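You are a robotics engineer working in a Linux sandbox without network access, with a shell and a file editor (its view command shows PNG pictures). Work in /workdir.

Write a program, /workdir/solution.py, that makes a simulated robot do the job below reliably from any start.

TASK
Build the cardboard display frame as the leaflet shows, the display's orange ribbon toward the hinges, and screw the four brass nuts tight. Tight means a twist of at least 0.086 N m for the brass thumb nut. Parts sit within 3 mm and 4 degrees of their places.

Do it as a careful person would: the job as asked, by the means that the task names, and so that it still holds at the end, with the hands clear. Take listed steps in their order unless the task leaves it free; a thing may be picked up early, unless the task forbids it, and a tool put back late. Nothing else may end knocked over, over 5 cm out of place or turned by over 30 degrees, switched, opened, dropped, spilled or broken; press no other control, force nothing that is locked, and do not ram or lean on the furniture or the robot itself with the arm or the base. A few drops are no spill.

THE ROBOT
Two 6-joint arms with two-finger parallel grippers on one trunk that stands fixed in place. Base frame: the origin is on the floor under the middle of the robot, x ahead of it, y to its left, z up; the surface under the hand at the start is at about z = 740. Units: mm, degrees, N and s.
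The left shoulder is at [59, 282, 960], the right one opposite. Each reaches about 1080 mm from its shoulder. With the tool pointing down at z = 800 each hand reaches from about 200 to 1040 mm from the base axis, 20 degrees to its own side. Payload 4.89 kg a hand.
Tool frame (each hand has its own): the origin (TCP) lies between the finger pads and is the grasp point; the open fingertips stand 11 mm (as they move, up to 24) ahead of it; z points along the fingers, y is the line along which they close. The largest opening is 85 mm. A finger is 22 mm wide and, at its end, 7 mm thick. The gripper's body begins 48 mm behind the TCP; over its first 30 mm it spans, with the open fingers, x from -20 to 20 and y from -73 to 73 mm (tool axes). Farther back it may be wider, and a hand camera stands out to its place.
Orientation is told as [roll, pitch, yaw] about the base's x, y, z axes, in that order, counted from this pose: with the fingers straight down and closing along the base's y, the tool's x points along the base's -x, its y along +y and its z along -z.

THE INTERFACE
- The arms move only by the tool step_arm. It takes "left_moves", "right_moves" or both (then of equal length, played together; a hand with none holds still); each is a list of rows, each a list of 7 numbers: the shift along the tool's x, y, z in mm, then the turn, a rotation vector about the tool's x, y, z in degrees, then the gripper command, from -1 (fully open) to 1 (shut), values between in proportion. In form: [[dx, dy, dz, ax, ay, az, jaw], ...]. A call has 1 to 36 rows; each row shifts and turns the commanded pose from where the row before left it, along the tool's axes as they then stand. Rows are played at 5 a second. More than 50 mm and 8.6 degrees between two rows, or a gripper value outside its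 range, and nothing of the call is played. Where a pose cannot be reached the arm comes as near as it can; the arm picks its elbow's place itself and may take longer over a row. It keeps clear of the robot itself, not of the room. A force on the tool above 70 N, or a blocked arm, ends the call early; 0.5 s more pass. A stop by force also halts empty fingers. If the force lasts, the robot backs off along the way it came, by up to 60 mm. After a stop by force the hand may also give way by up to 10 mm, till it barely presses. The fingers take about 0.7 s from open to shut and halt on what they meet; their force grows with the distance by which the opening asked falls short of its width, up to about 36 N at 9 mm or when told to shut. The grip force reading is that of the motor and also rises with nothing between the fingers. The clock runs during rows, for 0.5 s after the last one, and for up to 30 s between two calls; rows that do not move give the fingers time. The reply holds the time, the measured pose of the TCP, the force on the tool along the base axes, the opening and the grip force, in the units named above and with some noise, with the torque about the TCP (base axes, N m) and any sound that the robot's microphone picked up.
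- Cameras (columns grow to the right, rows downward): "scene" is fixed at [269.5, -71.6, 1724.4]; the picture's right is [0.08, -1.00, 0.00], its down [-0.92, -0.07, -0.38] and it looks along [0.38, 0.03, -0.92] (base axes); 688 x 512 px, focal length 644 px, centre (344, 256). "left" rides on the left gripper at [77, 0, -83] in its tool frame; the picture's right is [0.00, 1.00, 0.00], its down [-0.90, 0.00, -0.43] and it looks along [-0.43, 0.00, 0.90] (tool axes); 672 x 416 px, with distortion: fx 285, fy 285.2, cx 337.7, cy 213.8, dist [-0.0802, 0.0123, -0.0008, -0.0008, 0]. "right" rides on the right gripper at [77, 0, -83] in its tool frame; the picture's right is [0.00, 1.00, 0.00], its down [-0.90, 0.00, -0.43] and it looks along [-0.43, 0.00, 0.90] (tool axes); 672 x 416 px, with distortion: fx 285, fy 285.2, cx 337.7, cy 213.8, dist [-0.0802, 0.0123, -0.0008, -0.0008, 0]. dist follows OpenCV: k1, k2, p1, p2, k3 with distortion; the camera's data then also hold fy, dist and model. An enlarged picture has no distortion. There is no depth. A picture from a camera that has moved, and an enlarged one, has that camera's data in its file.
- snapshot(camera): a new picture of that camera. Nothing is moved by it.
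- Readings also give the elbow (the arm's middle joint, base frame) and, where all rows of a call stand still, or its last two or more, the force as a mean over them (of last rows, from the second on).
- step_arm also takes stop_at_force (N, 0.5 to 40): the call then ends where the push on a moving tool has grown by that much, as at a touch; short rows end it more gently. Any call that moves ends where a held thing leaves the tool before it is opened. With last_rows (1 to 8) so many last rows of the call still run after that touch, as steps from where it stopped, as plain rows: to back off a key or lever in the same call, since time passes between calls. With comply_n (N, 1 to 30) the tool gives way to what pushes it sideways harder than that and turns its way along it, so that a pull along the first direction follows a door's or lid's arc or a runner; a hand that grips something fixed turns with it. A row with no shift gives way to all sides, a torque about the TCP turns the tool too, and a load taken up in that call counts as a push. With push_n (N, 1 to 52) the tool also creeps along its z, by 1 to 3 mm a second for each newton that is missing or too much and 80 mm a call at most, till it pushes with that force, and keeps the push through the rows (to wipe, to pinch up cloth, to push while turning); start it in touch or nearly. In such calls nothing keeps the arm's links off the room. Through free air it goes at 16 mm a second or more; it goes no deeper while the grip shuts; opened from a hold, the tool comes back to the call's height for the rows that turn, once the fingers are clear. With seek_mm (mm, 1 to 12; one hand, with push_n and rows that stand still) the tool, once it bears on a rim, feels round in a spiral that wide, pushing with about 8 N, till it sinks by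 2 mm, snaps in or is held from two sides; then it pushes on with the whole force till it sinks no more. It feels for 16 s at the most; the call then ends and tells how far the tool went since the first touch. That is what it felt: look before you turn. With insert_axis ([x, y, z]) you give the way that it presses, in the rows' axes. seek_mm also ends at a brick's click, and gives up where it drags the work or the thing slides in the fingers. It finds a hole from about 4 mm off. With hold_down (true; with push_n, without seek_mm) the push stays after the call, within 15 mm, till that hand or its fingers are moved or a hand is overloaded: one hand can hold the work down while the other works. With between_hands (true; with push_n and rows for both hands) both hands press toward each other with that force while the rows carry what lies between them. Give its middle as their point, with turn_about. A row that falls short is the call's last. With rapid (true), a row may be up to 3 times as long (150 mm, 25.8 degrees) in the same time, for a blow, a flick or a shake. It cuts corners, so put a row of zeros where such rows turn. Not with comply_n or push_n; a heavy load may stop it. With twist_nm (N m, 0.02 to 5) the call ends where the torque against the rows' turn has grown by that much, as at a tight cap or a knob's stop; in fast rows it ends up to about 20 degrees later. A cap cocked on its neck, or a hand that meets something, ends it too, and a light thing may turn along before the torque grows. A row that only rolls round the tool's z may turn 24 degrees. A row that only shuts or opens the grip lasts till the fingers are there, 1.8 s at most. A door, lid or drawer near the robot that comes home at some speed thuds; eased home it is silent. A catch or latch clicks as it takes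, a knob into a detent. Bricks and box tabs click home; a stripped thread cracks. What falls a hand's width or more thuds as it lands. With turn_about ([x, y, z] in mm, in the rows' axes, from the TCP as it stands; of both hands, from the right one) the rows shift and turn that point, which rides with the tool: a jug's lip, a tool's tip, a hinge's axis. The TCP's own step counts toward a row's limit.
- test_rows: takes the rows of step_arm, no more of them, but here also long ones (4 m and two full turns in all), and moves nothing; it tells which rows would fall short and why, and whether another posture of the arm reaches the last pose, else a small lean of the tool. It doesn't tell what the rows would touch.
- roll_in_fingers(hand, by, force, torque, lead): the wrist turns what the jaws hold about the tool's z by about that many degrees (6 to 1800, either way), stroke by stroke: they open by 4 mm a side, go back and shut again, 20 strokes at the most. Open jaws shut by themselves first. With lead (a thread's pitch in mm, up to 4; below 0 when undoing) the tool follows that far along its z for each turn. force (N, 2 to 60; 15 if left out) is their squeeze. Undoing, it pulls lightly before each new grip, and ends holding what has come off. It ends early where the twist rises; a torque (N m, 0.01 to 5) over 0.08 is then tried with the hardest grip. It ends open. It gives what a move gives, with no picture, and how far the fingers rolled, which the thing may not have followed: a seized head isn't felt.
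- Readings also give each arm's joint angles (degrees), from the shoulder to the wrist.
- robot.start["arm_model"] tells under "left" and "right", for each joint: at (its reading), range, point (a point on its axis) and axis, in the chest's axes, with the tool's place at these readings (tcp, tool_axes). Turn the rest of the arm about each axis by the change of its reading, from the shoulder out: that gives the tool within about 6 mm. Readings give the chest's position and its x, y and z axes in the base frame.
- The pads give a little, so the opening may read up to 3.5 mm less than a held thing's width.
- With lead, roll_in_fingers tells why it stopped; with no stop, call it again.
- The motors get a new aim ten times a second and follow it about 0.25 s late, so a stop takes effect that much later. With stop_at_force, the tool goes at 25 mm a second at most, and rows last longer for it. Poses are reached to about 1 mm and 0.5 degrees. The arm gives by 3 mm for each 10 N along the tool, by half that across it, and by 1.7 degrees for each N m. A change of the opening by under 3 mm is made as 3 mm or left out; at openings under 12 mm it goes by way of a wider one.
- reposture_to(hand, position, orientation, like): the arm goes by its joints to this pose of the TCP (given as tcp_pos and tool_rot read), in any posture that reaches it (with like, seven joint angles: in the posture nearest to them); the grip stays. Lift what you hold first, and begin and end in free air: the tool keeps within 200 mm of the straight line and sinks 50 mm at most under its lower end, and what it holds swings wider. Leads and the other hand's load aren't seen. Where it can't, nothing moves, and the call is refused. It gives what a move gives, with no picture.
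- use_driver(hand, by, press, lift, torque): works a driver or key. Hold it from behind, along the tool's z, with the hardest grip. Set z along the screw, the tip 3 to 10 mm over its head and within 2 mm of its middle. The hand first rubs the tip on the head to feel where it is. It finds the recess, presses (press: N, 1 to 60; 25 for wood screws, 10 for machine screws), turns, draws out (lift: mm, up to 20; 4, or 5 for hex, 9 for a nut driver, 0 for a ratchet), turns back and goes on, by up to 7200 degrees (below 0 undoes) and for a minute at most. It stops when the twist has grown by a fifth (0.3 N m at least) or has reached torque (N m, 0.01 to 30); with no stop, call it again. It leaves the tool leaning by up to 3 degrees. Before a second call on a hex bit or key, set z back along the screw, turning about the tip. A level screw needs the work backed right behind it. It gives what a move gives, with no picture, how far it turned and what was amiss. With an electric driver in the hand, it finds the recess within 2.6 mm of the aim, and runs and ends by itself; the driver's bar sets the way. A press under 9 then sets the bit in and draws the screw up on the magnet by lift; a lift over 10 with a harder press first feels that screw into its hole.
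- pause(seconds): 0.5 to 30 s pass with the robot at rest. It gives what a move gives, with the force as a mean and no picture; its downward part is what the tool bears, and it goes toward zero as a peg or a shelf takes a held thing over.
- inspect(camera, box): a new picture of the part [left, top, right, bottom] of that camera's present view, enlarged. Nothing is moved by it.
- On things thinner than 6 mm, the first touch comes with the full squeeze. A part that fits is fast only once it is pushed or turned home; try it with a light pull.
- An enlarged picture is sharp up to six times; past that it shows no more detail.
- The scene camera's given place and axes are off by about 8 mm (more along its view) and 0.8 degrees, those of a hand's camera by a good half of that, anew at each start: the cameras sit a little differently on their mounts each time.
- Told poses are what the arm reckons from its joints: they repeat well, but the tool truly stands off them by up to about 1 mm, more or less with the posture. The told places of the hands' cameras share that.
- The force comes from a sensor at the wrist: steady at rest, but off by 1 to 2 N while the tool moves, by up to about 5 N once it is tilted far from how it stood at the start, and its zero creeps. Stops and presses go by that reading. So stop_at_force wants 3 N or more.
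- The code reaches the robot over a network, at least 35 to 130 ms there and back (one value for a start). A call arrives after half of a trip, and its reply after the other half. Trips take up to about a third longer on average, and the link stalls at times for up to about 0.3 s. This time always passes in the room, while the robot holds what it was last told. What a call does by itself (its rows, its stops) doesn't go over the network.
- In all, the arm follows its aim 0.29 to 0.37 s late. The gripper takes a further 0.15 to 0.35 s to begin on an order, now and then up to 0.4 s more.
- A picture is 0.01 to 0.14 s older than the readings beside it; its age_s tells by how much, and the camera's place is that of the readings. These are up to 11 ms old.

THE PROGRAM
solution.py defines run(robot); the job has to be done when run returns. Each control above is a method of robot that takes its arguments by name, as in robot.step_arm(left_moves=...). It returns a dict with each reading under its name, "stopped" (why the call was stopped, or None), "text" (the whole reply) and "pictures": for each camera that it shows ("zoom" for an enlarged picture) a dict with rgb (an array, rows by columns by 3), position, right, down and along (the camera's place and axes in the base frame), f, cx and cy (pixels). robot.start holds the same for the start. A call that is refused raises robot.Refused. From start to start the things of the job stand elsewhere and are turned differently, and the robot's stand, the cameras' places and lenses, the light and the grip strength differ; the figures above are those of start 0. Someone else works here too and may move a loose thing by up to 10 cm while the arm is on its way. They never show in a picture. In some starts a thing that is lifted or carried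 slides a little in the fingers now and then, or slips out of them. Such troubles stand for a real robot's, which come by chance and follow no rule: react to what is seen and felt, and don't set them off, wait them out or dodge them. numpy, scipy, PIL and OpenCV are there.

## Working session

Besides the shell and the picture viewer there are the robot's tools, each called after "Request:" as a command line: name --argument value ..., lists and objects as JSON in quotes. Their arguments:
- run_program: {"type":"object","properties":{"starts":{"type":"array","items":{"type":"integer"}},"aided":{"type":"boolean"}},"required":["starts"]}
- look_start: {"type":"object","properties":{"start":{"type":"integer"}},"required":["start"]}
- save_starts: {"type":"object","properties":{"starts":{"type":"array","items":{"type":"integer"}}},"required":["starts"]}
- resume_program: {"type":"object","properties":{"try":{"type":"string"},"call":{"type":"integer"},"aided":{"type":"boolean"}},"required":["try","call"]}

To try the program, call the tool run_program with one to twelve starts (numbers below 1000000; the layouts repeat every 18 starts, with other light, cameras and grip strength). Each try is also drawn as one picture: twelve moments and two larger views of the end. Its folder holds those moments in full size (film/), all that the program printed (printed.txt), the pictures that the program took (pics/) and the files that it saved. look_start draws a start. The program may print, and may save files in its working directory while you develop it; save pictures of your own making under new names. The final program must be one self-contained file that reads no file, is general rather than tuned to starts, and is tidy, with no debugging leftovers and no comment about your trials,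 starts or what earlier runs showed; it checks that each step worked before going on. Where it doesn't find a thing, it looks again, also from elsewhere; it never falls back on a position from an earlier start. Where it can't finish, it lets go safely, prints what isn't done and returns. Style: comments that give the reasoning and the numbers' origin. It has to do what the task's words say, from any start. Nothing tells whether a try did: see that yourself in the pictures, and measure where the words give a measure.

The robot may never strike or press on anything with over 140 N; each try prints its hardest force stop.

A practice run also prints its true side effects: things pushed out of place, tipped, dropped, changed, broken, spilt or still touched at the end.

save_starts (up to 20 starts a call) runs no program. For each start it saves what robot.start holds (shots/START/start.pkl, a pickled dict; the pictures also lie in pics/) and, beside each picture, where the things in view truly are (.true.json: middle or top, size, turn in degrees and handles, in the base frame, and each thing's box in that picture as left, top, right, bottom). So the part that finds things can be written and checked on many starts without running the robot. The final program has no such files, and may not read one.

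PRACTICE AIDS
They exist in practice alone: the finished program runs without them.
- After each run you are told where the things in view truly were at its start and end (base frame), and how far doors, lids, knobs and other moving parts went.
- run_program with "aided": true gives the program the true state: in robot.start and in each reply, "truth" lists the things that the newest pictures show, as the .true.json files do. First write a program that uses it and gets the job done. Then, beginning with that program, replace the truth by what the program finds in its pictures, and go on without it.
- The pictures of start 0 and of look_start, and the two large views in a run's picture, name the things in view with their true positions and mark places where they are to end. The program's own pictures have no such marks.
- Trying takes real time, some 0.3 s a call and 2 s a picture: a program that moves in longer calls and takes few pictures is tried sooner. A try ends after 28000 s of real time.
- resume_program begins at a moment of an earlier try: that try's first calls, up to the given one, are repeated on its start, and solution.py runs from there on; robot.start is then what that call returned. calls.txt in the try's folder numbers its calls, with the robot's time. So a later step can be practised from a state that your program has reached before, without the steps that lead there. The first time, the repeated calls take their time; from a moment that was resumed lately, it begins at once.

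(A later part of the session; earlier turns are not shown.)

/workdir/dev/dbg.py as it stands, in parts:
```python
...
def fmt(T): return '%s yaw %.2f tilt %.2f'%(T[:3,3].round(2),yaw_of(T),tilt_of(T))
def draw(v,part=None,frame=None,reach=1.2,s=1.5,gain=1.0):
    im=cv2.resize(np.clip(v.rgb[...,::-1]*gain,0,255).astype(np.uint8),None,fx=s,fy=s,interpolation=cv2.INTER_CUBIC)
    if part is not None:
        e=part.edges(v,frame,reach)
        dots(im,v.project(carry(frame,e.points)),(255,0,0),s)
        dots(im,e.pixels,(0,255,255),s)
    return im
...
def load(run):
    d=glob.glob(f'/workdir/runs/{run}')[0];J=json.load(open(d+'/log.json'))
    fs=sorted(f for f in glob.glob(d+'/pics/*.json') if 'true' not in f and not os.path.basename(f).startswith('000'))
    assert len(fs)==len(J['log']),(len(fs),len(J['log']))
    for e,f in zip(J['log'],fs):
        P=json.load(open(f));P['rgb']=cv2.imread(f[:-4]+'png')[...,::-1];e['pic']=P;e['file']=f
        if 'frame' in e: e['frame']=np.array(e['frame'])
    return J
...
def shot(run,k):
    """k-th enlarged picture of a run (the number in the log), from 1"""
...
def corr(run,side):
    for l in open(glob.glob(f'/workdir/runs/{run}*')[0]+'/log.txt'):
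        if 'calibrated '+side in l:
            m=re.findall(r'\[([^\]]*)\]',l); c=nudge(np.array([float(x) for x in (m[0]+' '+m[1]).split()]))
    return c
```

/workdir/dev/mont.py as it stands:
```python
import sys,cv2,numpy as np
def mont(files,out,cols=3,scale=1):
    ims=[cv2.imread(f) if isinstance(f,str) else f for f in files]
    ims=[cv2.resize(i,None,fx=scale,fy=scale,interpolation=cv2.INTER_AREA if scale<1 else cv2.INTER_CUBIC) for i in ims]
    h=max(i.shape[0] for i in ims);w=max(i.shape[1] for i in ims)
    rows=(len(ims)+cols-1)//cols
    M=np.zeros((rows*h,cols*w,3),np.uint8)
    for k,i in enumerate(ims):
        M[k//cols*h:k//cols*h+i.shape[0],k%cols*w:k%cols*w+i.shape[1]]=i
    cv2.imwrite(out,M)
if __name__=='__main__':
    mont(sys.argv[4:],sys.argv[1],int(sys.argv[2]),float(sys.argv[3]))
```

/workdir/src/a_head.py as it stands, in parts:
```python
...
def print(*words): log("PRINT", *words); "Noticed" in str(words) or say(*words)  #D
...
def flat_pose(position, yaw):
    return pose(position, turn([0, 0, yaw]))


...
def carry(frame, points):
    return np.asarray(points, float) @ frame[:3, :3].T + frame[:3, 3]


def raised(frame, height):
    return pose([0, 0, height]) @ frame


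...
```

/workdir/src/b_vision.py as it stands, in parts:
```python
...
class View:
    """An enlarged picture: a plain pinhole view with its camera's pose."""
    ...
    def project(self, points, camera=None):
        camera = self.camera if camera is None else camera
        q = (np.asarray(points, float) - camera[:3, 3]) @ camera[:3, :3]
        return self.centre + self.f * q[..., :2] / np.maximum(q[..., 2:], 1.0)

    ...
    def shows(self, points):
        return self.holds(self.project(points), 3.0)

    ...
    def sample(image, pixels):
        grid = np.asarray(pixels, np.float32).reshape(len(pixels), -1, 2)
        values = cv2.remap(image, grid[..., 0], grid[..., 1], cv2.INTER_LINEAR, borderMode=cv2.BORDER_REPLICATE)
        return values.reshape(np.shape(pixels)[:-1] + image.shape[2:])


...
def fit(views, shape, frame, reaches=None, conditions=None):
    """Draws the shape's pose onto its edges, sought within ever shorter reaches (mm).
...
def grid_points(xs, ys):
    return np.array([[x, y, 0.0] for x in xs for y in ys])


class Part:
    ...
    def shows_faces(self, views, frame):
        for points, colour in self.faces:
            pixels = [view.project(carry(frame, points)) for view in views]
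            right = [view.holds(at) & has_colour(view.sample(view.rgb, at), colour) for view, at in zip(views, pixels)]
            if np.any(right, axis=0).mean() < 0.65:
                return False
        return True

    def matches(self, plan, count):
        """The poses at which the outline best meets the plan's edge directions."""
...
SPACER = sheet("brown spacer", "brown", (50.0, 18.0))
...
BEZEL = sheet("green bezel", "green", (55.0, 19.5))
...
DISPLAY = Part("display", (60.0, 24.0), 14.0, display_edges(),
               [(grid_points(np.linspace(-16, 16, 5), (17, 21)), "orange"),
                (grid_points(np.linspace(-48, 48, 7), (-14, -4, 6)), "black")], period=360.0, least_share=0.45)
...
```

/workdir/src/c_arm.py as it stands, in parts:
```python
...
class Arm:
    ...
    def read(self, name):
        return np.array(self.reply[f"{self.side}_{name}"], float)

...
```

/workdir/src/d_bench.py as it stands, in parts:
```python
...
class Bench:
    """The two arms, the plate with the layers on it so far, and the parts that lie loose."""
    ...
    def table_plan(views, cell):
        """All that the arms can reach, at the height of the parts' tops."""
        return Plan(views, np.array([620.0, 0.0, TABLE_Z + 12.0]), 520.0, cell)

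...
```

```bash
cd /workdir; cat > /tmp/a.py <<'E'
exec(open('/workdir/dev/dbg.py').read())
run='026_start0'
c=corr(run,'left')
ims=[]
for k,pl in ((216,flat_pose([604.44,52.26,742.44],-46.49)),(217,flat_pose([604.44,52.26,742.44],-46.49)),(281,flat_pose([605.63,53.82,747.37],-47.8)),(282,flat_pose([605.63,53.82,747.37],-47.8))):
    v=View(shot(run,k),c)
    ims.append(draw(v,BEZEL,raised(pl,18),0.6,1.3))
mont(ims,'view/a.png',2)
E
python /tmp/a.py; ls shots | head -30; ls shots/1 shots/1/pics; cat shots/1/pics/*right*true.json | head -60
```

```text
0
1
10
11
12
13
14
15
16
17
2
3
4
5
6
7
8
9
shots/1:
pics
start.pkl

shots/1/pics:
000_left.json
000_left.png
000_left.true.json
000_right.json
000_right.png
000_right.true.json
000_scene.json
000_scene.png
000_scene.true.json
{"time_s": 0.0, "things": [{"name": "oak back plate", "centre": [665.0, 36.0, 756.0], "size": [154.0, 96.0, 32.0], "yaw": -28.0, "tilt": 0, "foot_top_z": [740.0, 772.0], "box": [437, 101, 552, 220]}, {"name": "brown spacer sheet", "centre": [453.0, 85.0, 754.0], "size": [154.0, 78.0, 4.0], "yaw": -44.0, "tilt": 0, "foot_top_z": [752.0, 756.0], "box": [501, -13, 628, 78]}, {"name": "brown spacer sheet", "centre": [781.0, -123.0, 754.0], "size": [154.0, 78.0, 4.0], "yaw": -39.0, "tilt": 0, "foot_top_z": [752.0, 756.0], "box": [333, 187, 435, 281]}, {"name": "white frame sheet", "centre": [713.0, -210.0, 754.0], "size": [154.0, 78.0, 4.0], "yaw": -40.0, "tilt": 0, "foot_top_z": [752.0, 756.0], "box": [276, 141, 384, 248]}, {"name": "white frame sheet", "centre": [530.0, 163.0, 754.0], "size": [154.0, 78.0, 4.0], "yaw": -44.0, "tilt": 0, "foot_top_z": [752.0, 756.0], "box": [540, -9, 680, 139]}, {"name": "green bezel sheet", "centre": [608.0, 240.0, 754.0], "size": [154.0, 78.0, 4.0], "yaw": -45.0, "tilt":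 0, "foot_top_z": [752.0, 756.0], "box": [577, 67, 688, 189]}, {"name": "display panel", "centre": [855.0, 46.0, 747.0], "size": [120.0, 48.0, 14.0], "yaw": 139.0, "tilt": 0, "foot_top_z": [740.0, 754.0], "box": [460, 243, 512, 286]}, {"name": "brass thumb nut", "centre": [735.0, 103.0, 746.0], "size": [16.0, 16.0, 12.0], "yaw": 146.0, "tilt": 0, "foot_top_z": [740.0, 752.0], "box": [519, 206, 532, 216]}, {"name": "brass thumb nut", "centre": [578.0, -82.0, 746.0], "size": [16.0, 16.0, 12.0], "yaw": 42.0, "tilt": 0, "foot_top_z": [740.0, 752.0], "box": [417, 96, 431, 109]}, {"name": "brass thumb nut", "centre": [521.0, -76.0, 746.0], "size": [16.0, 16.0, 12.0], "yaw": -151.0, "tilt": 0, "foot_top_z": [740.0, 752.0], "box": [427, 48, 441, 62]}, {"name": "brass thumb nut", "centre": [726.0, 165.0, 746.0], "size": [16.0, 16.0, 12.0], "yaw": -103.0, "tilt": 0, "foot_top_z": [740.0, 752.0], "box": [557, 201, 570, 212]}, {"name": "frame leaflet", "centre": [885.0, 243.0, 873.0], "size": [420.0, 193.0, 265.0], "yaw": -42.0, "tilt": 0, "foot_top_z": [740.0, 1005.0], "box": [481, 168, 688, 440]}, {"name": "sheet rest", "centre": [747.0, -166.0, 746.0], "size": [124.0, 192.0, 12.0], "yaw": -38.0, "tilt": 0, "foot_top_z": [740.0, 752.0], "box": [284, 147, 404, 263]}, {"name": "sheet rest", "centre": [530.0, 163.0, 746.0], "size": [124.0, 300.0, 12.0], "yaw": -45.0, "tilt": 0, "foot_top_z": [740.0, 752.0], "box": [507, -12, 678, 181]}, {"name": "peg strip", "centre": [587.0, -42.0, 747.0], "size": [152.0, 28.0, 14.0], "yaw": -45.0, "tilt": 0, "foot_top_z": [740.0, 754.0], "box": [400, 56, 507, 157]}, {"name": "mailer left inner wall", "centre": [874.0, -273.0, 741.0], "handles": [[857.0, -256.0, 741.0]], "moves": "turns", "axis": [0.71, 0.71, 0.0], "pivot": [896.0, -295.0, 741.0], "now":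 0.0, "shut_open": [90.0, 0.0], "box": [258, 251, 326, 304]}]}
```

View /workdir/view/a.png

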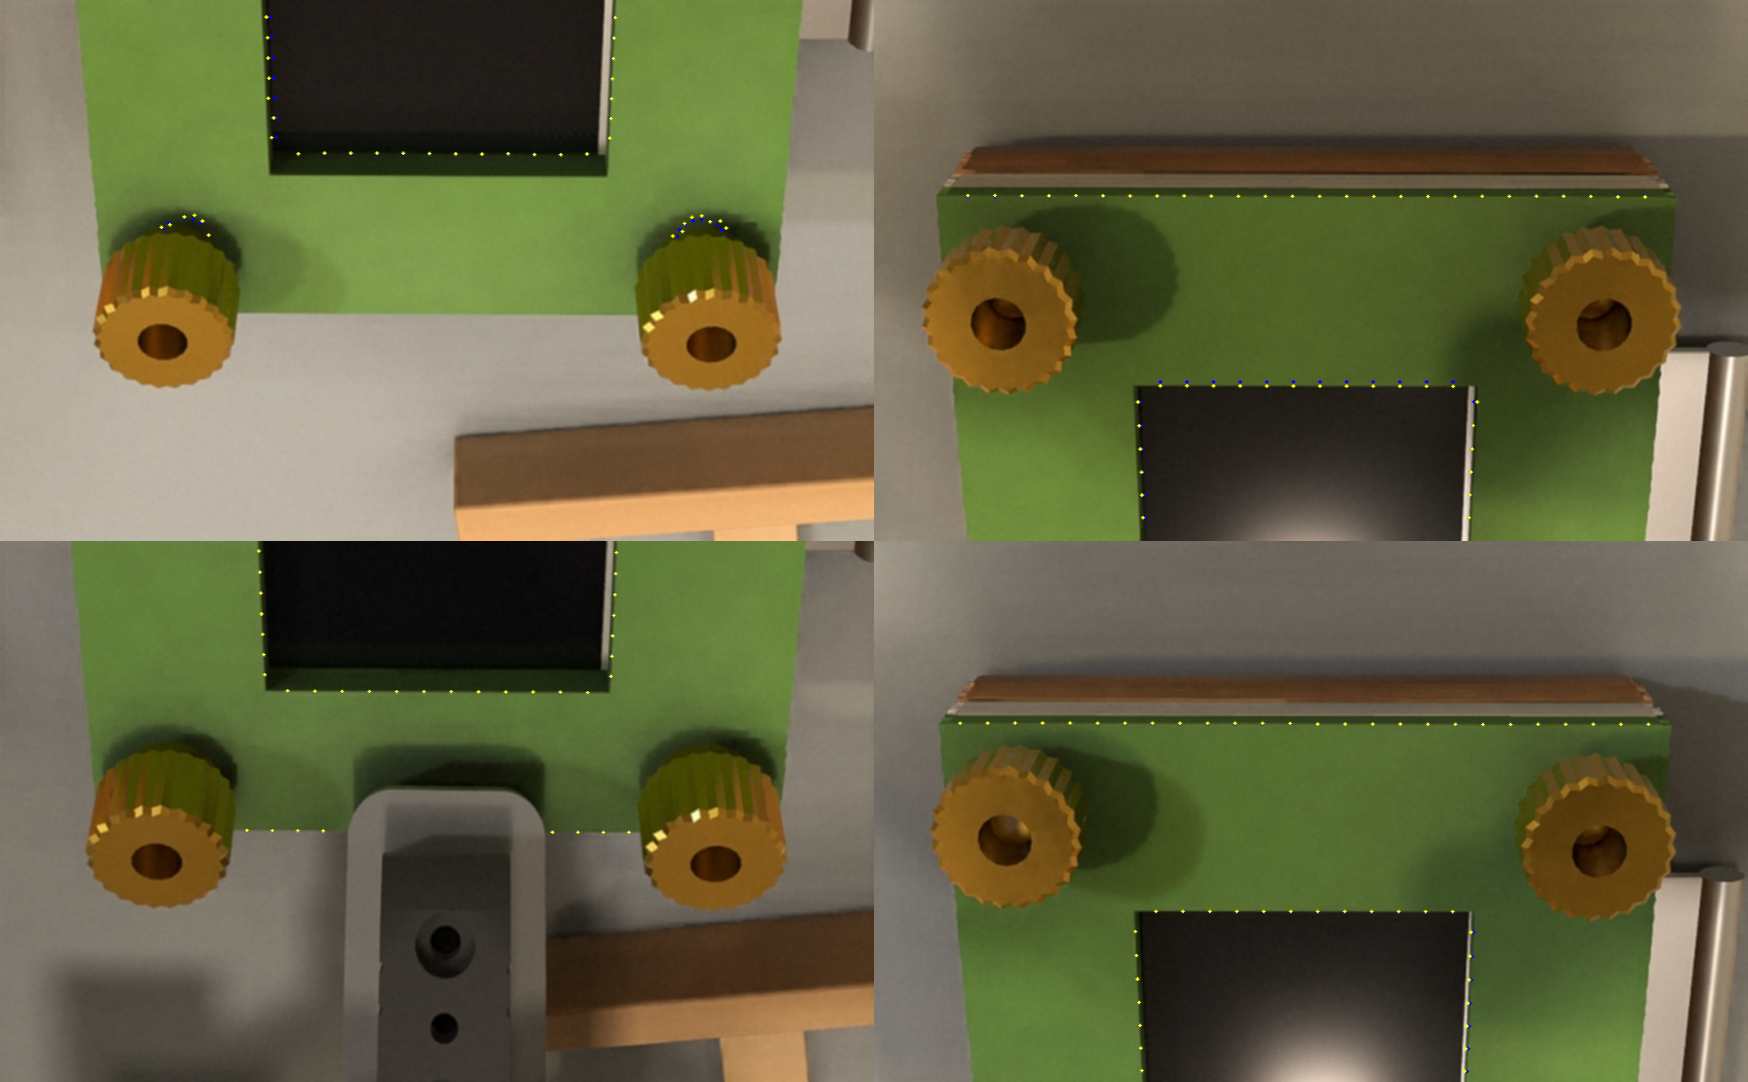

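Request:
save_starts --starts '[100,101,102,103,104,105,106,107,108,109,110,111,112,113,114,115,116,117,118,119]'

```text
shots/100: start.pkl, pics/000_scene.true.json, pics/000_right.true.json, pics/000_left.true.json
shots/101: start.pkl, pics/000_scene.true.json, pics/000_right.true.json, pics/000_left.true.json
shots/102: start.pkl, pics/000_scene.true.json, pics/000_right.true.json, pics/000_left.true.json
shots/103: start.pkl, pics/000_scene.true.json, pics/000_right.true.json, pics/000_left.true.json
shots/104: start.pkl, pics/000_scene.true.json, pics/000_right.true.json, pics/000_left.true.json
shots/105: start.pkl, pics/000_scene.true.json, pics/000_right.true.json, pics/000_left.true.json
shots/106: start.pkl, pics/000_scene.true.json, pics/000_right.true.json, pics/000_left.true.json
shots/107: start.pkl, pics/000_scene.true.json, pics/000_right.true.json, pics/000_left.true.json
shots/108: start.pkl, pics/000_scene.true.json, pics/000_right.true.json, pics/000_left.true.json
shots/109: start.pkl, pics/000_scene.true.json, pics/000_right.true.json, pics/000_left.true.json
shots/110: start.pkl, pics/000_scene.true.json, pics/000_right.true.json, pics/000_left.true.json
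shots/111: start.pkl, pics/000_scene.true.json, pics/000_right.true.json, pics/000_left.true.json
shots/112: start.pkl, pics/000_scene.true.json, pics/000_right.true.json, pics/000_left.true.json
shots/113: start.pkl, pics/000_scene.true.json, pics/000_right.true.json, pics/000_left.true.json
shots/114: start.pkl, pics/000_scene.true.json, pics/000_right.true.json, pics/000_left.true.json
shots/115: start.pkl, pics/000_scene.true.json, pics/000_right.true.json, pics/000_left.true.json
shots/116: start.pkl, pics/000_scene.true.json, pics/000_right.true.json, pics/000_left.true.json
shots/117: start.pkl, pics/000_scene.true.json, pics/000_right.true.json, pics/000_left.true.json
shots/118: start.pkl, pics/000_scene.true.json, pics/000_right.true.json, pics/000_left.true.json
shots/119: start.pkl, pics/000_scene.true.json, pics/000_right.true.json, pics/000_left.true.json
```

Request:
save_starts --starts '[120,121,122,123,124,125,126,127,128,129,130,131,132,133,134,135,136,137,138,139]'

```text
shots/120: start.pkl, pics/000_scene.true.json, pics/000_right.true.json, pics/000_left.true.json
shots/121: start.pkl, pics/000_scene.true.json, pics/000_right.true.json, pics/000_left.true.json
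shots/122: start.pkl, pics/000_scene.true.json, pics/000_right.true.json, pics/000_left.true.json
shots/123: start.pkl, pics/000_scene.true.json, pics/000_right.true.json, pics/000_left.true.json
shots/124: start.pkl, pics/000_scene.true.json, pics/000_right.true.json, pics/000_left.true.json
shots/125: start.pkl, pics/000_scene.true.json, pics/000_right.true.json, pics/000_left.true.json
shots/126: start.pkl, pics/000_scene.true.json, pics/000_right.true.json, pics/000_left.true.json
shots/127: start.pkl, pics/000_scene.true.json, pics/000_right.true.json, pics/000_left.true.json
shots/128: start.pkl, pics/000_scene.true.json, pics/000_right.true.json, pics/000_left.true.json
shots/129: start.pkl, pics/000_scene.true.json, pics/000_right.true.json, pics/000_left.true.json
shots/130: start.pkl, pics/000_scene.true.json, pics/000_right.true.json, pics/000_left.true.json
shots/131: start.pkl, pics/000_scene.true.json, pics/000_right.true.json, pics/000_left.true.json
shots/132: start.pkl, pics/000_scene.true.json, pics/000_right.true.json, pics/000_left.true.json
shots/133: start.pkl, pics/000_scene.true.json, pics/000_right.true.json, pics/000_left.true.json
shots/134: start.pkl, pics/000_scene.true.json, pics/000_right.true.json, pics/000_left.true.json
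shots/135: start.pkl, pics/000_scene.true.json, pics/000_right.true.json, pics/000_left.true.json
shots/136: start.pkl, pics/000_scene.true.json, pics/000_right.true.json, pics/000_left.true.json
shots/137: start.pkl, pics/000_scene.true.json, pics/000_right.true.json, pics/000_left.true.json
shots/138: start.pkl, pics/000_scene.true.json, pics/000_right.true.json, pics/000_left.true.json
shots/139: start.pkl, pics/000_scene.true.json, pics/000_right.true.json, pics/000_left.true.json
```

Request:
save_starts --starts '[140,141,142,143,144,145,146,147,148,149,150,151,152,153,154,155,156,157,158,159]'

```text
shots/140: start.pkl, pics/000_scene.true.json, pics/000_right.true.json, pics/000_left.true.json
shots/141: start.pkl, pics/000_scene.true.json, pics/000_right.true.json, pics/000_left.true.json
shots/142: start.pkl, pics/000_scene.true.json, pics/000_right.true.json, pics/000_left.true.json
shots/143: start.pkl, pics/000_scene.true.json, pics/000_right.true.json, pics/000_left.true.json
shots/144: start.pkl, pics/000_scene.true.json, pics/000_right.true.json, pics/000_left.true.json
shots/145: start.pkl, pics/000_scene.true.json, pics/000_right.true.json, pics/000_left.true.json
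shots/146: start.pkl, pics/000_scene.true.json, pics/000_right.true.json, pics/000_left.true.json
shots/147: start.pkl, pics/000_scene.true.json, pics/000_right.true.json, pics/000_left.true.json
shots/148: start.pkl, pics/000_scene.true.json, pics/000_right.true.json, pics/000_left.true.json
shots/149: start.pkl, pics/000_scene.true.json, pics/000_right.true.json, pics/000_left.true.json
shots/150: start.pkl, pics/000_scene.true.json, pics/000_right.true.json, pics/000_left.true.json
shots/151: start.pkl, pics/000_scene.true.json, pics/000_right.true.json, pics/000_left.true.json
shots/152: start.pkl, pics/000_scene.true.json, pics/000_right.true.json, pics/000_left.true.json
shots/153: start.pkl, pics/000_scene.true.json, pics/000_right.true.json, pics/000_left.true.json
shots/154: start.pkl, pics/000_scene.true.json, pics/000_right.true.json, pics/000_left.true.json
shots/155: start.pkl, pics/000_scene.true.json, pics/000_right.true.json, pics/000_left.true.json
shots/156: start.pkl, pics/000_scene.true.json, pics/000_right.true.json, pics/000_left.true.json
shots/157: start.pkl, pics/000_scene.true.json, pics/000_right.true.json, pics/000_left.true.json
shots/158: start.pkl, pics/000_scene.true.json, pics/000_right.true.json, pics/000_left.true.json
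shots/159: start.pkl, pics/000_scene.true.json, pics/000_right.true.json, pics/000_left.true.json
```

```bash
cd /workdir; cat > dev/col.py <<'E'
exec(open('/workdir/dev/dbg.py').read())
def raw_project(P,pts):
    R=np.array([P['right'],P['down'],P['along']]);q=(pts-np.array(P['position']))@R.T
    f=q[:,:2]/q[:,2:];r2=(f**2).sum(1,keepdims=True)
    d=P.get('dist') or [0,0]
    return f*(1+d[0]*r2+d[1]*r2**2)*P['f']+[P['cx']-.5,P['cy']-.5]
NAMES={'brown spacer sheet':'brown','white frame sheet':'white','green bezel sheet':'green','oak back plate':'oak','display panel':'disp'}
def samples(start):
    S=pickle.load(open(f'/workdir/shots/{start}/start.pkl','rb'));out=[]
    things=json.load(open(f'/workdir/shots/{start}/pics/000_scene.true.json'))['things']
    for cam,P in S['pictures'].items():
        rgb=np.asarray(P['rgb'])
        for t in things:
            n=NAMES.get(t['name'])
            if n is None or n=='disp': continue
            F=flat_pose([*t['centre'][:2],746 if n=='oak' else t['foot_top_z'][1]],t['yaw'])
            pts=grid_points(np.linspace(-30,30,7),(-18,-10,-2)) if n=='oak' else np.concatenate([grid_points(np.linspace(-55,55,12),(-30,30)),grid_points((-66,66),(-16,0,16))])
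            px=raw_project(P,carry(F,pts))
            ok=(px>2).all(1)&(px<np.array(rgb.shape[1::-1])-3).all(1)
            if ok.mean()<0.8: continue
            c=rgb[np.rint(px[ok,1]).astype(int),np.rint(px[ok,0]).astype(int)].astype(float)
            out.append((start,cam,n,np.median(c,0),np.median(np.abs(c-np.median(c,0))),np.median(rgb.reshape(-1,3),0)))
    return out
if __name__=='__main__':
    starts=sorted(int(s) for s in os.listdir('/workdir/shots'))
    rows=[r for s in starts for r in samples(s)]
    pickle.dump(rows,open('/tmp/col.pkl','wb'))
    for n in ('brown','oak','white','green'):
        R=[r for r in rows if r[2]==n and r[4]<5]
        c=np.array([r[3] for r in R])+6
        print(n,len(R))
        for name,v in (('r',c[:,0]-6),('g',c[:,1]-6),('r/g',c[:,0]/c[:,1]),('g/b',c[:,1]/c[:,2]),('r/b',c[:,0]/c[:,2])):
            print('  ',name,np.percentile(v,[0,2,10,50,90,98,100]).round(2))
    R=sorted([r for r in rows if r[2]=='brown' and r[4]<5],key=lambda r:-r[3][0])
    for r in R[:25]: print(r)
E
python dev/col.py
```

```text
Traceback (most recent call last):
  File "/workdir/dev/col.py", line 26, in <module>
    rows=[r for s in starts for r in samples(s)]
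                                     ~~~~~~~^^^
  File "/workdir/dev/col.py", line 18, in samples
    px=raw_project(P,carry(F,pts))
  File "/workdir/dev/col.py", line 5, in raw_project
    d=P.get('dist') or [0,0]
      ^^^^^^^^^^^^^^^^^^^^^^
ValueError: The truth value of an array with more than one element is ambiguous. Use a.any() or a.all()
```

```bash
cd /workdir; sed -i "s/d=P.get('dist') or \[0,0\]/d=P['dist'] if P.get('dist') is not None else [0,0]/" dev/col.py; python dev/col.py
```

```text
brown 180
   r [ 30.    41.03 172.45 208.5  248.05 254.71 255.  ]
   g [ 24.    36.16 112.   141.25 169.   187.73 206.5 ]
   r/g [1.09 1.17 1.36 1.46 1.52 1.55 1.62]
   g/b [1.14 1.2  1.56 1.66 1.73 1.76 1.79]
   r/b [1.29 1.38 2.12 2.43 2.58 2.68 2.9 ]
oak 148
   r [118.   126.82 139.   170.   200.3  217.36 255.  ]
   g [ 70.    76.82  84.7  104.5  128.6  140.42 183.  ]
   r/g [1.37 1.39 1.47 1.58 1.66 1.73 1.79]
   g/b [1.41 1.51 1.58 1.75 1.94 2.   2.1 ]
   r/b [1.97 2.2  2.34 2.78 3.18 3.33 3.66]
white 142
   r [ 29.   179.83 205.   243.75 255.   255.   255.  ]
   g [ 25.   158.82 186.2  226.25 253.95 255.   255.  ]
   r/g [0.97 0.99 1.   1.07 1.13 1.15 1.2 ]
   g/b [1.   1.02 1.07 1.13 1.18 1.2  1.21]
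   r/b [1.   1.01 1.07 1.22 1.33 1.39 1.42]
green 119
   r [ 67.5   77.16  87.   104.5  127.6  139.02 150.  ]
   g [ 85.    98.04 110.   128.   156.1  172.74 181.  ]
   r/g [0.73 0.77 0.78 0.82 0.86 0.89 1.07]
   g/b [1.12 1.5  1.9  2.04 2.11 2.16 2.19]
   r/b [1.2  1.3  1.55 1.67 1.77 1.8  1.87]
(1, 'right', 'brown', array([255. , 206.5, 129.5]), np.float64(2.5), array([202., 176., 140.]))
(117, 'left', 'brown', array([255. , 182.5, 111. ]), np.float64(3.25), array([171., 149., 116.]))
(133, 'left', 'brown', array([255., 177., 104.]), np.float64(2.0), array([168., 145., 109.]))
(155, 'left', 'brown', array([255. , 191.5, 120.5]), np.float64(1.5), array([174., 156., 126.]))
(125, 'right', 'brown', array([254.5, 182. , 117. ]), np.float64(3.0), array([166., 141., 117.]))
(107, 'right', 'brown', array([254. , 194. , 120.5]), np.float64(4.5), array([154., 131.,  98.]))
(151, 'left', 'brown', array([254., 172., 104.]), np.float64(2.0), array([156., 130., 100.]))
(134, 'right', 'brown', array([253., 193., 126.]), np.float64(2.0), array([187., 155., 125.]))
(138, 'scene', 'brown', array([252.5, 167. ,  99.5]), np.float64(3.75), array([170., 140., 109.]))
(104, 'left', 'brown', array([252. , 180.5, 108. ]), np.float64(3.0), array([159., 143., 111.]))
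(16, 'scene', 'brown', array([251. , 158. ,  91.5]), np.float64(3.0), array([164., 131., 103.]))
(155, 'right', 'brown', array([251., 185., 121.]), np.float64(3.0), array([165., 145., 117.]))
(122, 'left', 'brown', array([250.5, 162. ,  96. ]), np.float64(4.0), array([150., 125.,  94.]))
(10, 'scene', 'brown', array([250. , 166.5,  95. ]), np.float64(4.0), array([173., 152., 124.]))
(10, 'right', 'brown', array([249. , 169.5,  99. ]), np.float64(3.0), array([157., 132., 102.]))
(16, 'left', 'brown', array([249. , 167. , 101.5]), np.float64(2.0), array([142., 119.,  90.]))
(153, 'scene', 'brown', array([249. , 175. , 111.5]), np.float64(2.75), array([181., 159., 134.]))
(107, 'scene', 'brown', array([248.5, 182. , 111.5]), np.float64(3.0), array([170., 155., 126.]))
(124, 'scene', 'brown', array([248., 167.,  99.]), np.float64(4.0), array([168., 143., 113.]))
(153, 'scene', 'brown', array([248. , 171. , 105.5]), np.float64(3.0), array([181., 159., 134.]))
(1, 'scene', 'brown', array([247., 161.,  90.]), np.float64(4.0), array([159., 132., 102.]))
(8, 'right', 'brown', array([247., 172., 101.]), np.float64(4.0), array([188., 159., 129.]))
(1, 'left', 'brown', array([245., 176., 109.]), np.float64(3.0), array([162., 147., 115.]))
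(117, 'scene', 'brown', array([244.5, 181. , 115.5]), np.float64(4.25), array([179., 168., 137.]))
(144, 'left', 'brown', array([244.5, 169. ,  99. ]), np.float64(3.0), array([158., 139., 110.]))
```

```bash
cd /workdir; cat > /tmp/a.py <<'E'
exec(open('/workdir/dev/dbg.py').read())
run='026_start1'
c=corr(run,'right')
F=flat_pose([780.41,-122.84,755.4],141.03)
ims=[]
for k in (44,45,62,78):
    v=View(shot(run,k),c)
    px=v.project(carry(F,SPACER.faces[0][0]))
    print(k,v.sample(v.rgb,px).round().astype(int).tolist())
    ims.append(draw(v,SPACER,F,1.2,1.3))
mont(ims,'view/a.png',2)
E
python /tmp/a.py
```

```text
44 [[255, 205, 138], [254, 204, 138], [251, 181, 113], [253, 180, 111], [229, 157, 95], [232, 160, 97], [240, 166, 99], [223, 153, 94], [252, 180, 110], [231, 160, 97], [255, 184, 111], [245, 172, 105], [255, 210, 142], [249, 176, 107], [254, 215, 148], [246, 170, 100], [255, 216, 151], [254, 215, 152], [255, 216, 150], [255, 210, 142], [239, 159, 87], [255, 193, 120]]
45 [[255, 196, 123], [255, 211, 142], [230, 156, 89], [254, 175, 104], [232, 158, 93], [228, 156, 95], [222, 150, 87], [227, 157, 96], [255, 178, 102], [223, 154, 93], [255, 188, 112], [216, 147, 88], [255, 223, 151], [244, 168, 99], [254, 214, 142], [244, 164, 92], [255, 206, 135], [255, 214, 147], [255, 220, 152], [251, 171, 98], [183, 114, 58], [254, 209, 133]]
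62 [[255, 211, 142], [254, 211, 141], [255, 185, 116], [255, 182, 111], [238, 164, 98], [238, 164, 100], [251, 174, 105], [231, 159, 98], [255, 187, 115], [241, 167, 102], [255, 196, 120], [254, 180, 110], [255, 223, 153], [254, 182, 111], [254, 224, 154], [254, 176, 104], [254, 224, 156], [254, 223, 157], [255, 224, 157], [255, 218, 147], [251, 168, 93], [255, 204, 129]]
78 [[255, 222, 149], [254, 224, 151], [254, 192, 119], [254, 197, 121], [250, 172, 103], [253, 176, 108], [255, 186, 112], [246, 170, 105], [254, 198, 121], [253, 178, 108], [255, 206, 126], [254, 191, 116], [255, 234, 159], [255, 193, 118], [254, 235, 161], [254, 187, 110], [254, 236, 164], [255, 236, 167], [254, 238, 165], [255, 232, 157], [255, 180, 100], [255, 215, 134]]
```

View /workdir/view/a.png

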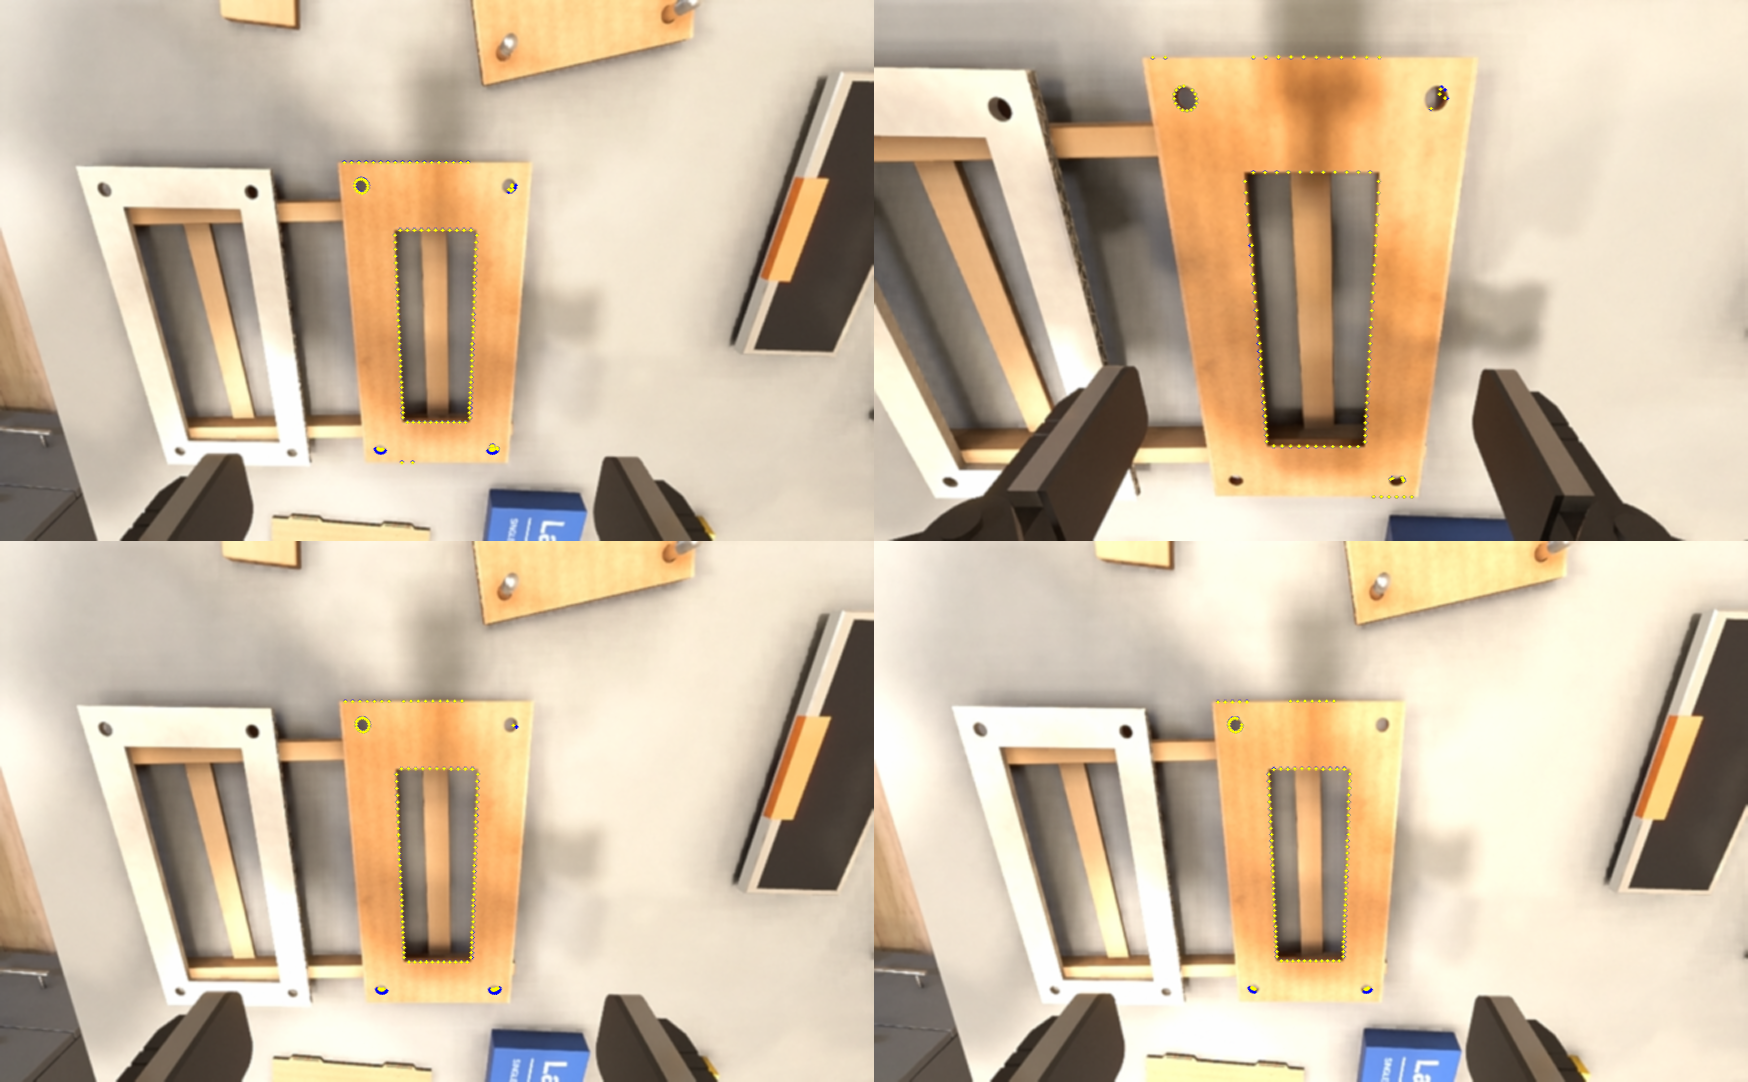

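```bash
cd /workdir; cat > /tmp/a.py <<'E'
exec(open('/workdir/dev/dbg.py').read())
run='026_start1'
for first in (1,50,130):
    views=[View(shot(run,k)) for k in range(first,first+9)]
    plan=Bench.table_plan(views,2.0)
    ms=DISPLAY.matches(plan,8)
    ims=[]
    for g in ms:
        vs=[v for v in views if v.shows(carry(g,DISPLAY.rows[:,0])).any()]
        f,s=fit(vs,DISPLAY,g)
        print(fmt(g),'->',fmt(f),round(s,2),DISPLAY.shows_faces(vs,f))
    g=flat_pose([846,53,752],139)
    vs=[v for v in views if v.shows(carry(g,DISPLAY.rows[:,0])).any()]
    f,s=fit(vs,DISPLAY,g);print('true',fmt(f),s,[v.sample(v.rgb,v.project(carry(f,DISPLAY.faces[0][0]))).round().tolist() for v in vs])
    if first==1: mont([draw(v,DISPLAY,f,1.2,1.5) for v in vs],'view/a.png',2)
E
python /tmp/a.py
```

```text
[844.  60. 752.] yaw 138.00 tilt 0.00 -> [846.35  52.5  759.66] yaw 139.08 tilt 0.51 0.72 False
[590. 266. 752.] yaw -45.00 tilt 0.00 -> [588.54 269.22 749.93] yaw -44.74 tilt 0.64 0.46 False
[550. 212. 752.] yaw -45.00 tilt 0.00 -> [550.59 210.21 755.09] yaw -43.92 tilt 6.68 0.43 False
[ 770. -140.  752.] yaw -39.00 tilt 0.00 -> [ 774.17 -143.12  753.2 ] yaw -38.11 tilt 6.41 0.34 False
[484. 146. 752.] yaw 135.00 tilt 0.00 -> [495.43 130.39 763.88] yaw 134.70 tilt 6.99 0.41 False
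[608. 248. 752.] yaw -45.00 tilt 0.00 -> [605.35 253.38 748.36] yaw -45.48 tilt 1.35 0.48 False
[ 704. -198.  752.] yaw 138.00 tilt 0.00 -> [ 700.47 -197.92  751.82] yaw 139.79 tilt 2.81 0.38 False
[ 732. -166.  752.] yaw 138.00 tilt 0.00 -> [ 746.73 -184.23  772.7 ] yaw 139.82 tilt 7.70 0.37 False
true [852.72  50.27 755.28] yaw 138.62 tilt 0.89 0.5619047619047619 [[[66.0, 42.0, 27.0], [255.0, 175.0, 87.0], [254.0, 176.0, 88.0], [254.0, 174.0, 87.0], [254.0, 174.0, 88.0], [254.0, 176.0, 89.0], [254.0, 173.0, 85.0], [255.0, 174.0, 89.0], [255.0, 175.0, 88.0], [255.0, 176.0, 88.0]], [[64.0, 47.0, 38.0], [208.0, 175.0, 144.0], [255.0, 186.0, 101.0], [254.0, 183.0, 99.0], [254.0, 182.0, 99.0], [254.0, 182.0, 99.0], [255.0, 182.0, 98.0], [254.0, 181.0, 98.0], [254.0, 181.0, 96.0], [254.0, 182.0, 98.0]]]
[844.  60. 752.] yaw 138.00 tilt 0.00 -> [846.43  52.28 759.86] yaw 139.07 tilt 0.49 0.74 False
[590. 266. 752.] yaw -45.00 tilt 0.00 -> [588.66 269.06 749.97] yaw -44.76 tilt 0.58 0.44 False
[550. 212. 752.] yaw -45.00 tilt 0.00 -> [550.7  210.37 754.55] yaw -44.10 tilt 6.56 0.44 False
[410. 148. 752.] yaw -135.00 tilt 0.00 -> [407.83 152.99 748.09] yaw -128.81 tilt 4.01 0.4 False
[ 770. -140.  752.] yaw -39.00 tilt 0.00 -> [ 774.04 -142.78  752.98] yaw -38.29 tilt 4.82 0.35 False
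[608. 248. 752.] yaw -45.00 tilt 0.00 -> [605.7  252.8  748.77] yaw -45.46 tilt 1.34 0.47 False
[ 704. -198.  752.] yaw 138.00 tilt 0.00 -> [ 700.43 -197.87  751.63] yaw 139.74 tilt 2.87 0.39 False
[ 732. -166.  752.] yaw 138.00 tilt 0.00 -> [ 749.92 -188.41  777.72] yaw 139.47 tilt 8.84 0.44 False
true [852.6   51.02 754.44] yaw 138.52 tilt 1.12 0.5592417061611374 [[[67.0, 43.0, 30.0], [253.0, 171.0, 84.0], [253.0, 171.0, 84.0], [253.0, 172.0, 86.0], [255.0, 175.0, 89.0], [254.0, 174.0, 87.0], [254.0, 172.0, 85.0], [255.0, 177.0, 90.0], [254.0, 172.0, 84.0], [253.0, 171.0, 83.0]], [[64.0, 47.0, 37.0], [208.0, 176.0, 145.0], [255.0, 181.0, 97.0], [254.0, 182.0, 99.0], [255.0, 184.0, 100.0], [253.0, 182.0, 99.0], [254.0, 182.0, 100.0], [254.0, 181.0, 100.0], [253.0, 179.0, 95.0], [254.0, 181.0, 98.0]]]
[844.  60. 752.] yaw 138.00 tilt 0.00 -> [846.36  52.51 759.66] yaw 139.08 tilt 0.50 0.73 True
[590. 266. 752.] yaw -45.00 tilt 0.00 -> [588.87 268.61 750.37] yaw -44.73 tilt 0.59 0.44 False
[550. 212. 752.] yaw -45.00 tilt 0.00 -> [551.03 209.96 754.79] yaw -44.18 tilt 6.73 0.43 False
[410. 148. 752.] yaw -135.00 tilt 0.00 -> [408.19 152.66 748.44] yaw -128.65 tilt 3.97 0.43 False
[ 770. -140.  752.] yaw -39.00 tilt 0.00 -> [ 773.67 -142.99  753.  ] yaw -38.27 tilt 7.03 0.35 False
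[ 704. -198.  752.] yaw 138.00 tilt 0.00 -> [ 701.82 -198.99  751.36] yaw 139.44 tilt 4.39 0.39 False
[608. 248. 752.] yaw -45.00 tilt 0.00 -> [605.93 252.37 749.07] yaw -45.47 tilt 1.33 0.48 False
[ 732. -166.  752.] yaw 138.00 tilt 0.00 -> [ 748.47 -186.97  776.87] yaw 139.80 tilt 7.57 0.43 False
true [852.8   49.32 756.46] yaw 138.87 tilt 0.59 0.5497630331753555 [[[72.0, 46.0, 28.0], [255.0, 175.0, 88.0], [255.0, 175.0, 88.0], [253.0, 173.0, 86.0], [253.0, 173.0, 85.0], [254.0, 174.0, 89.0], [254.0, 173.0, 85.0], [253.0, 171.0, 85.0], [254.0, 170.0, 84.0], [253.0, 172.0, 84.0]], [[62.0, 47.0, 38.0], [207.0, 176.0, 144.0], [254.0, 182.0, 98.0], [253.0, 181.0, 97.0], [254.0, 182.0, 99.0], [254.0, 182.0, 100.0], [254.0, 181.0, 99.0], [253.0, 182.0, 98.0], [253.0, 180.0, 95.0], [255.0, 183.0, 98.0]]]
```

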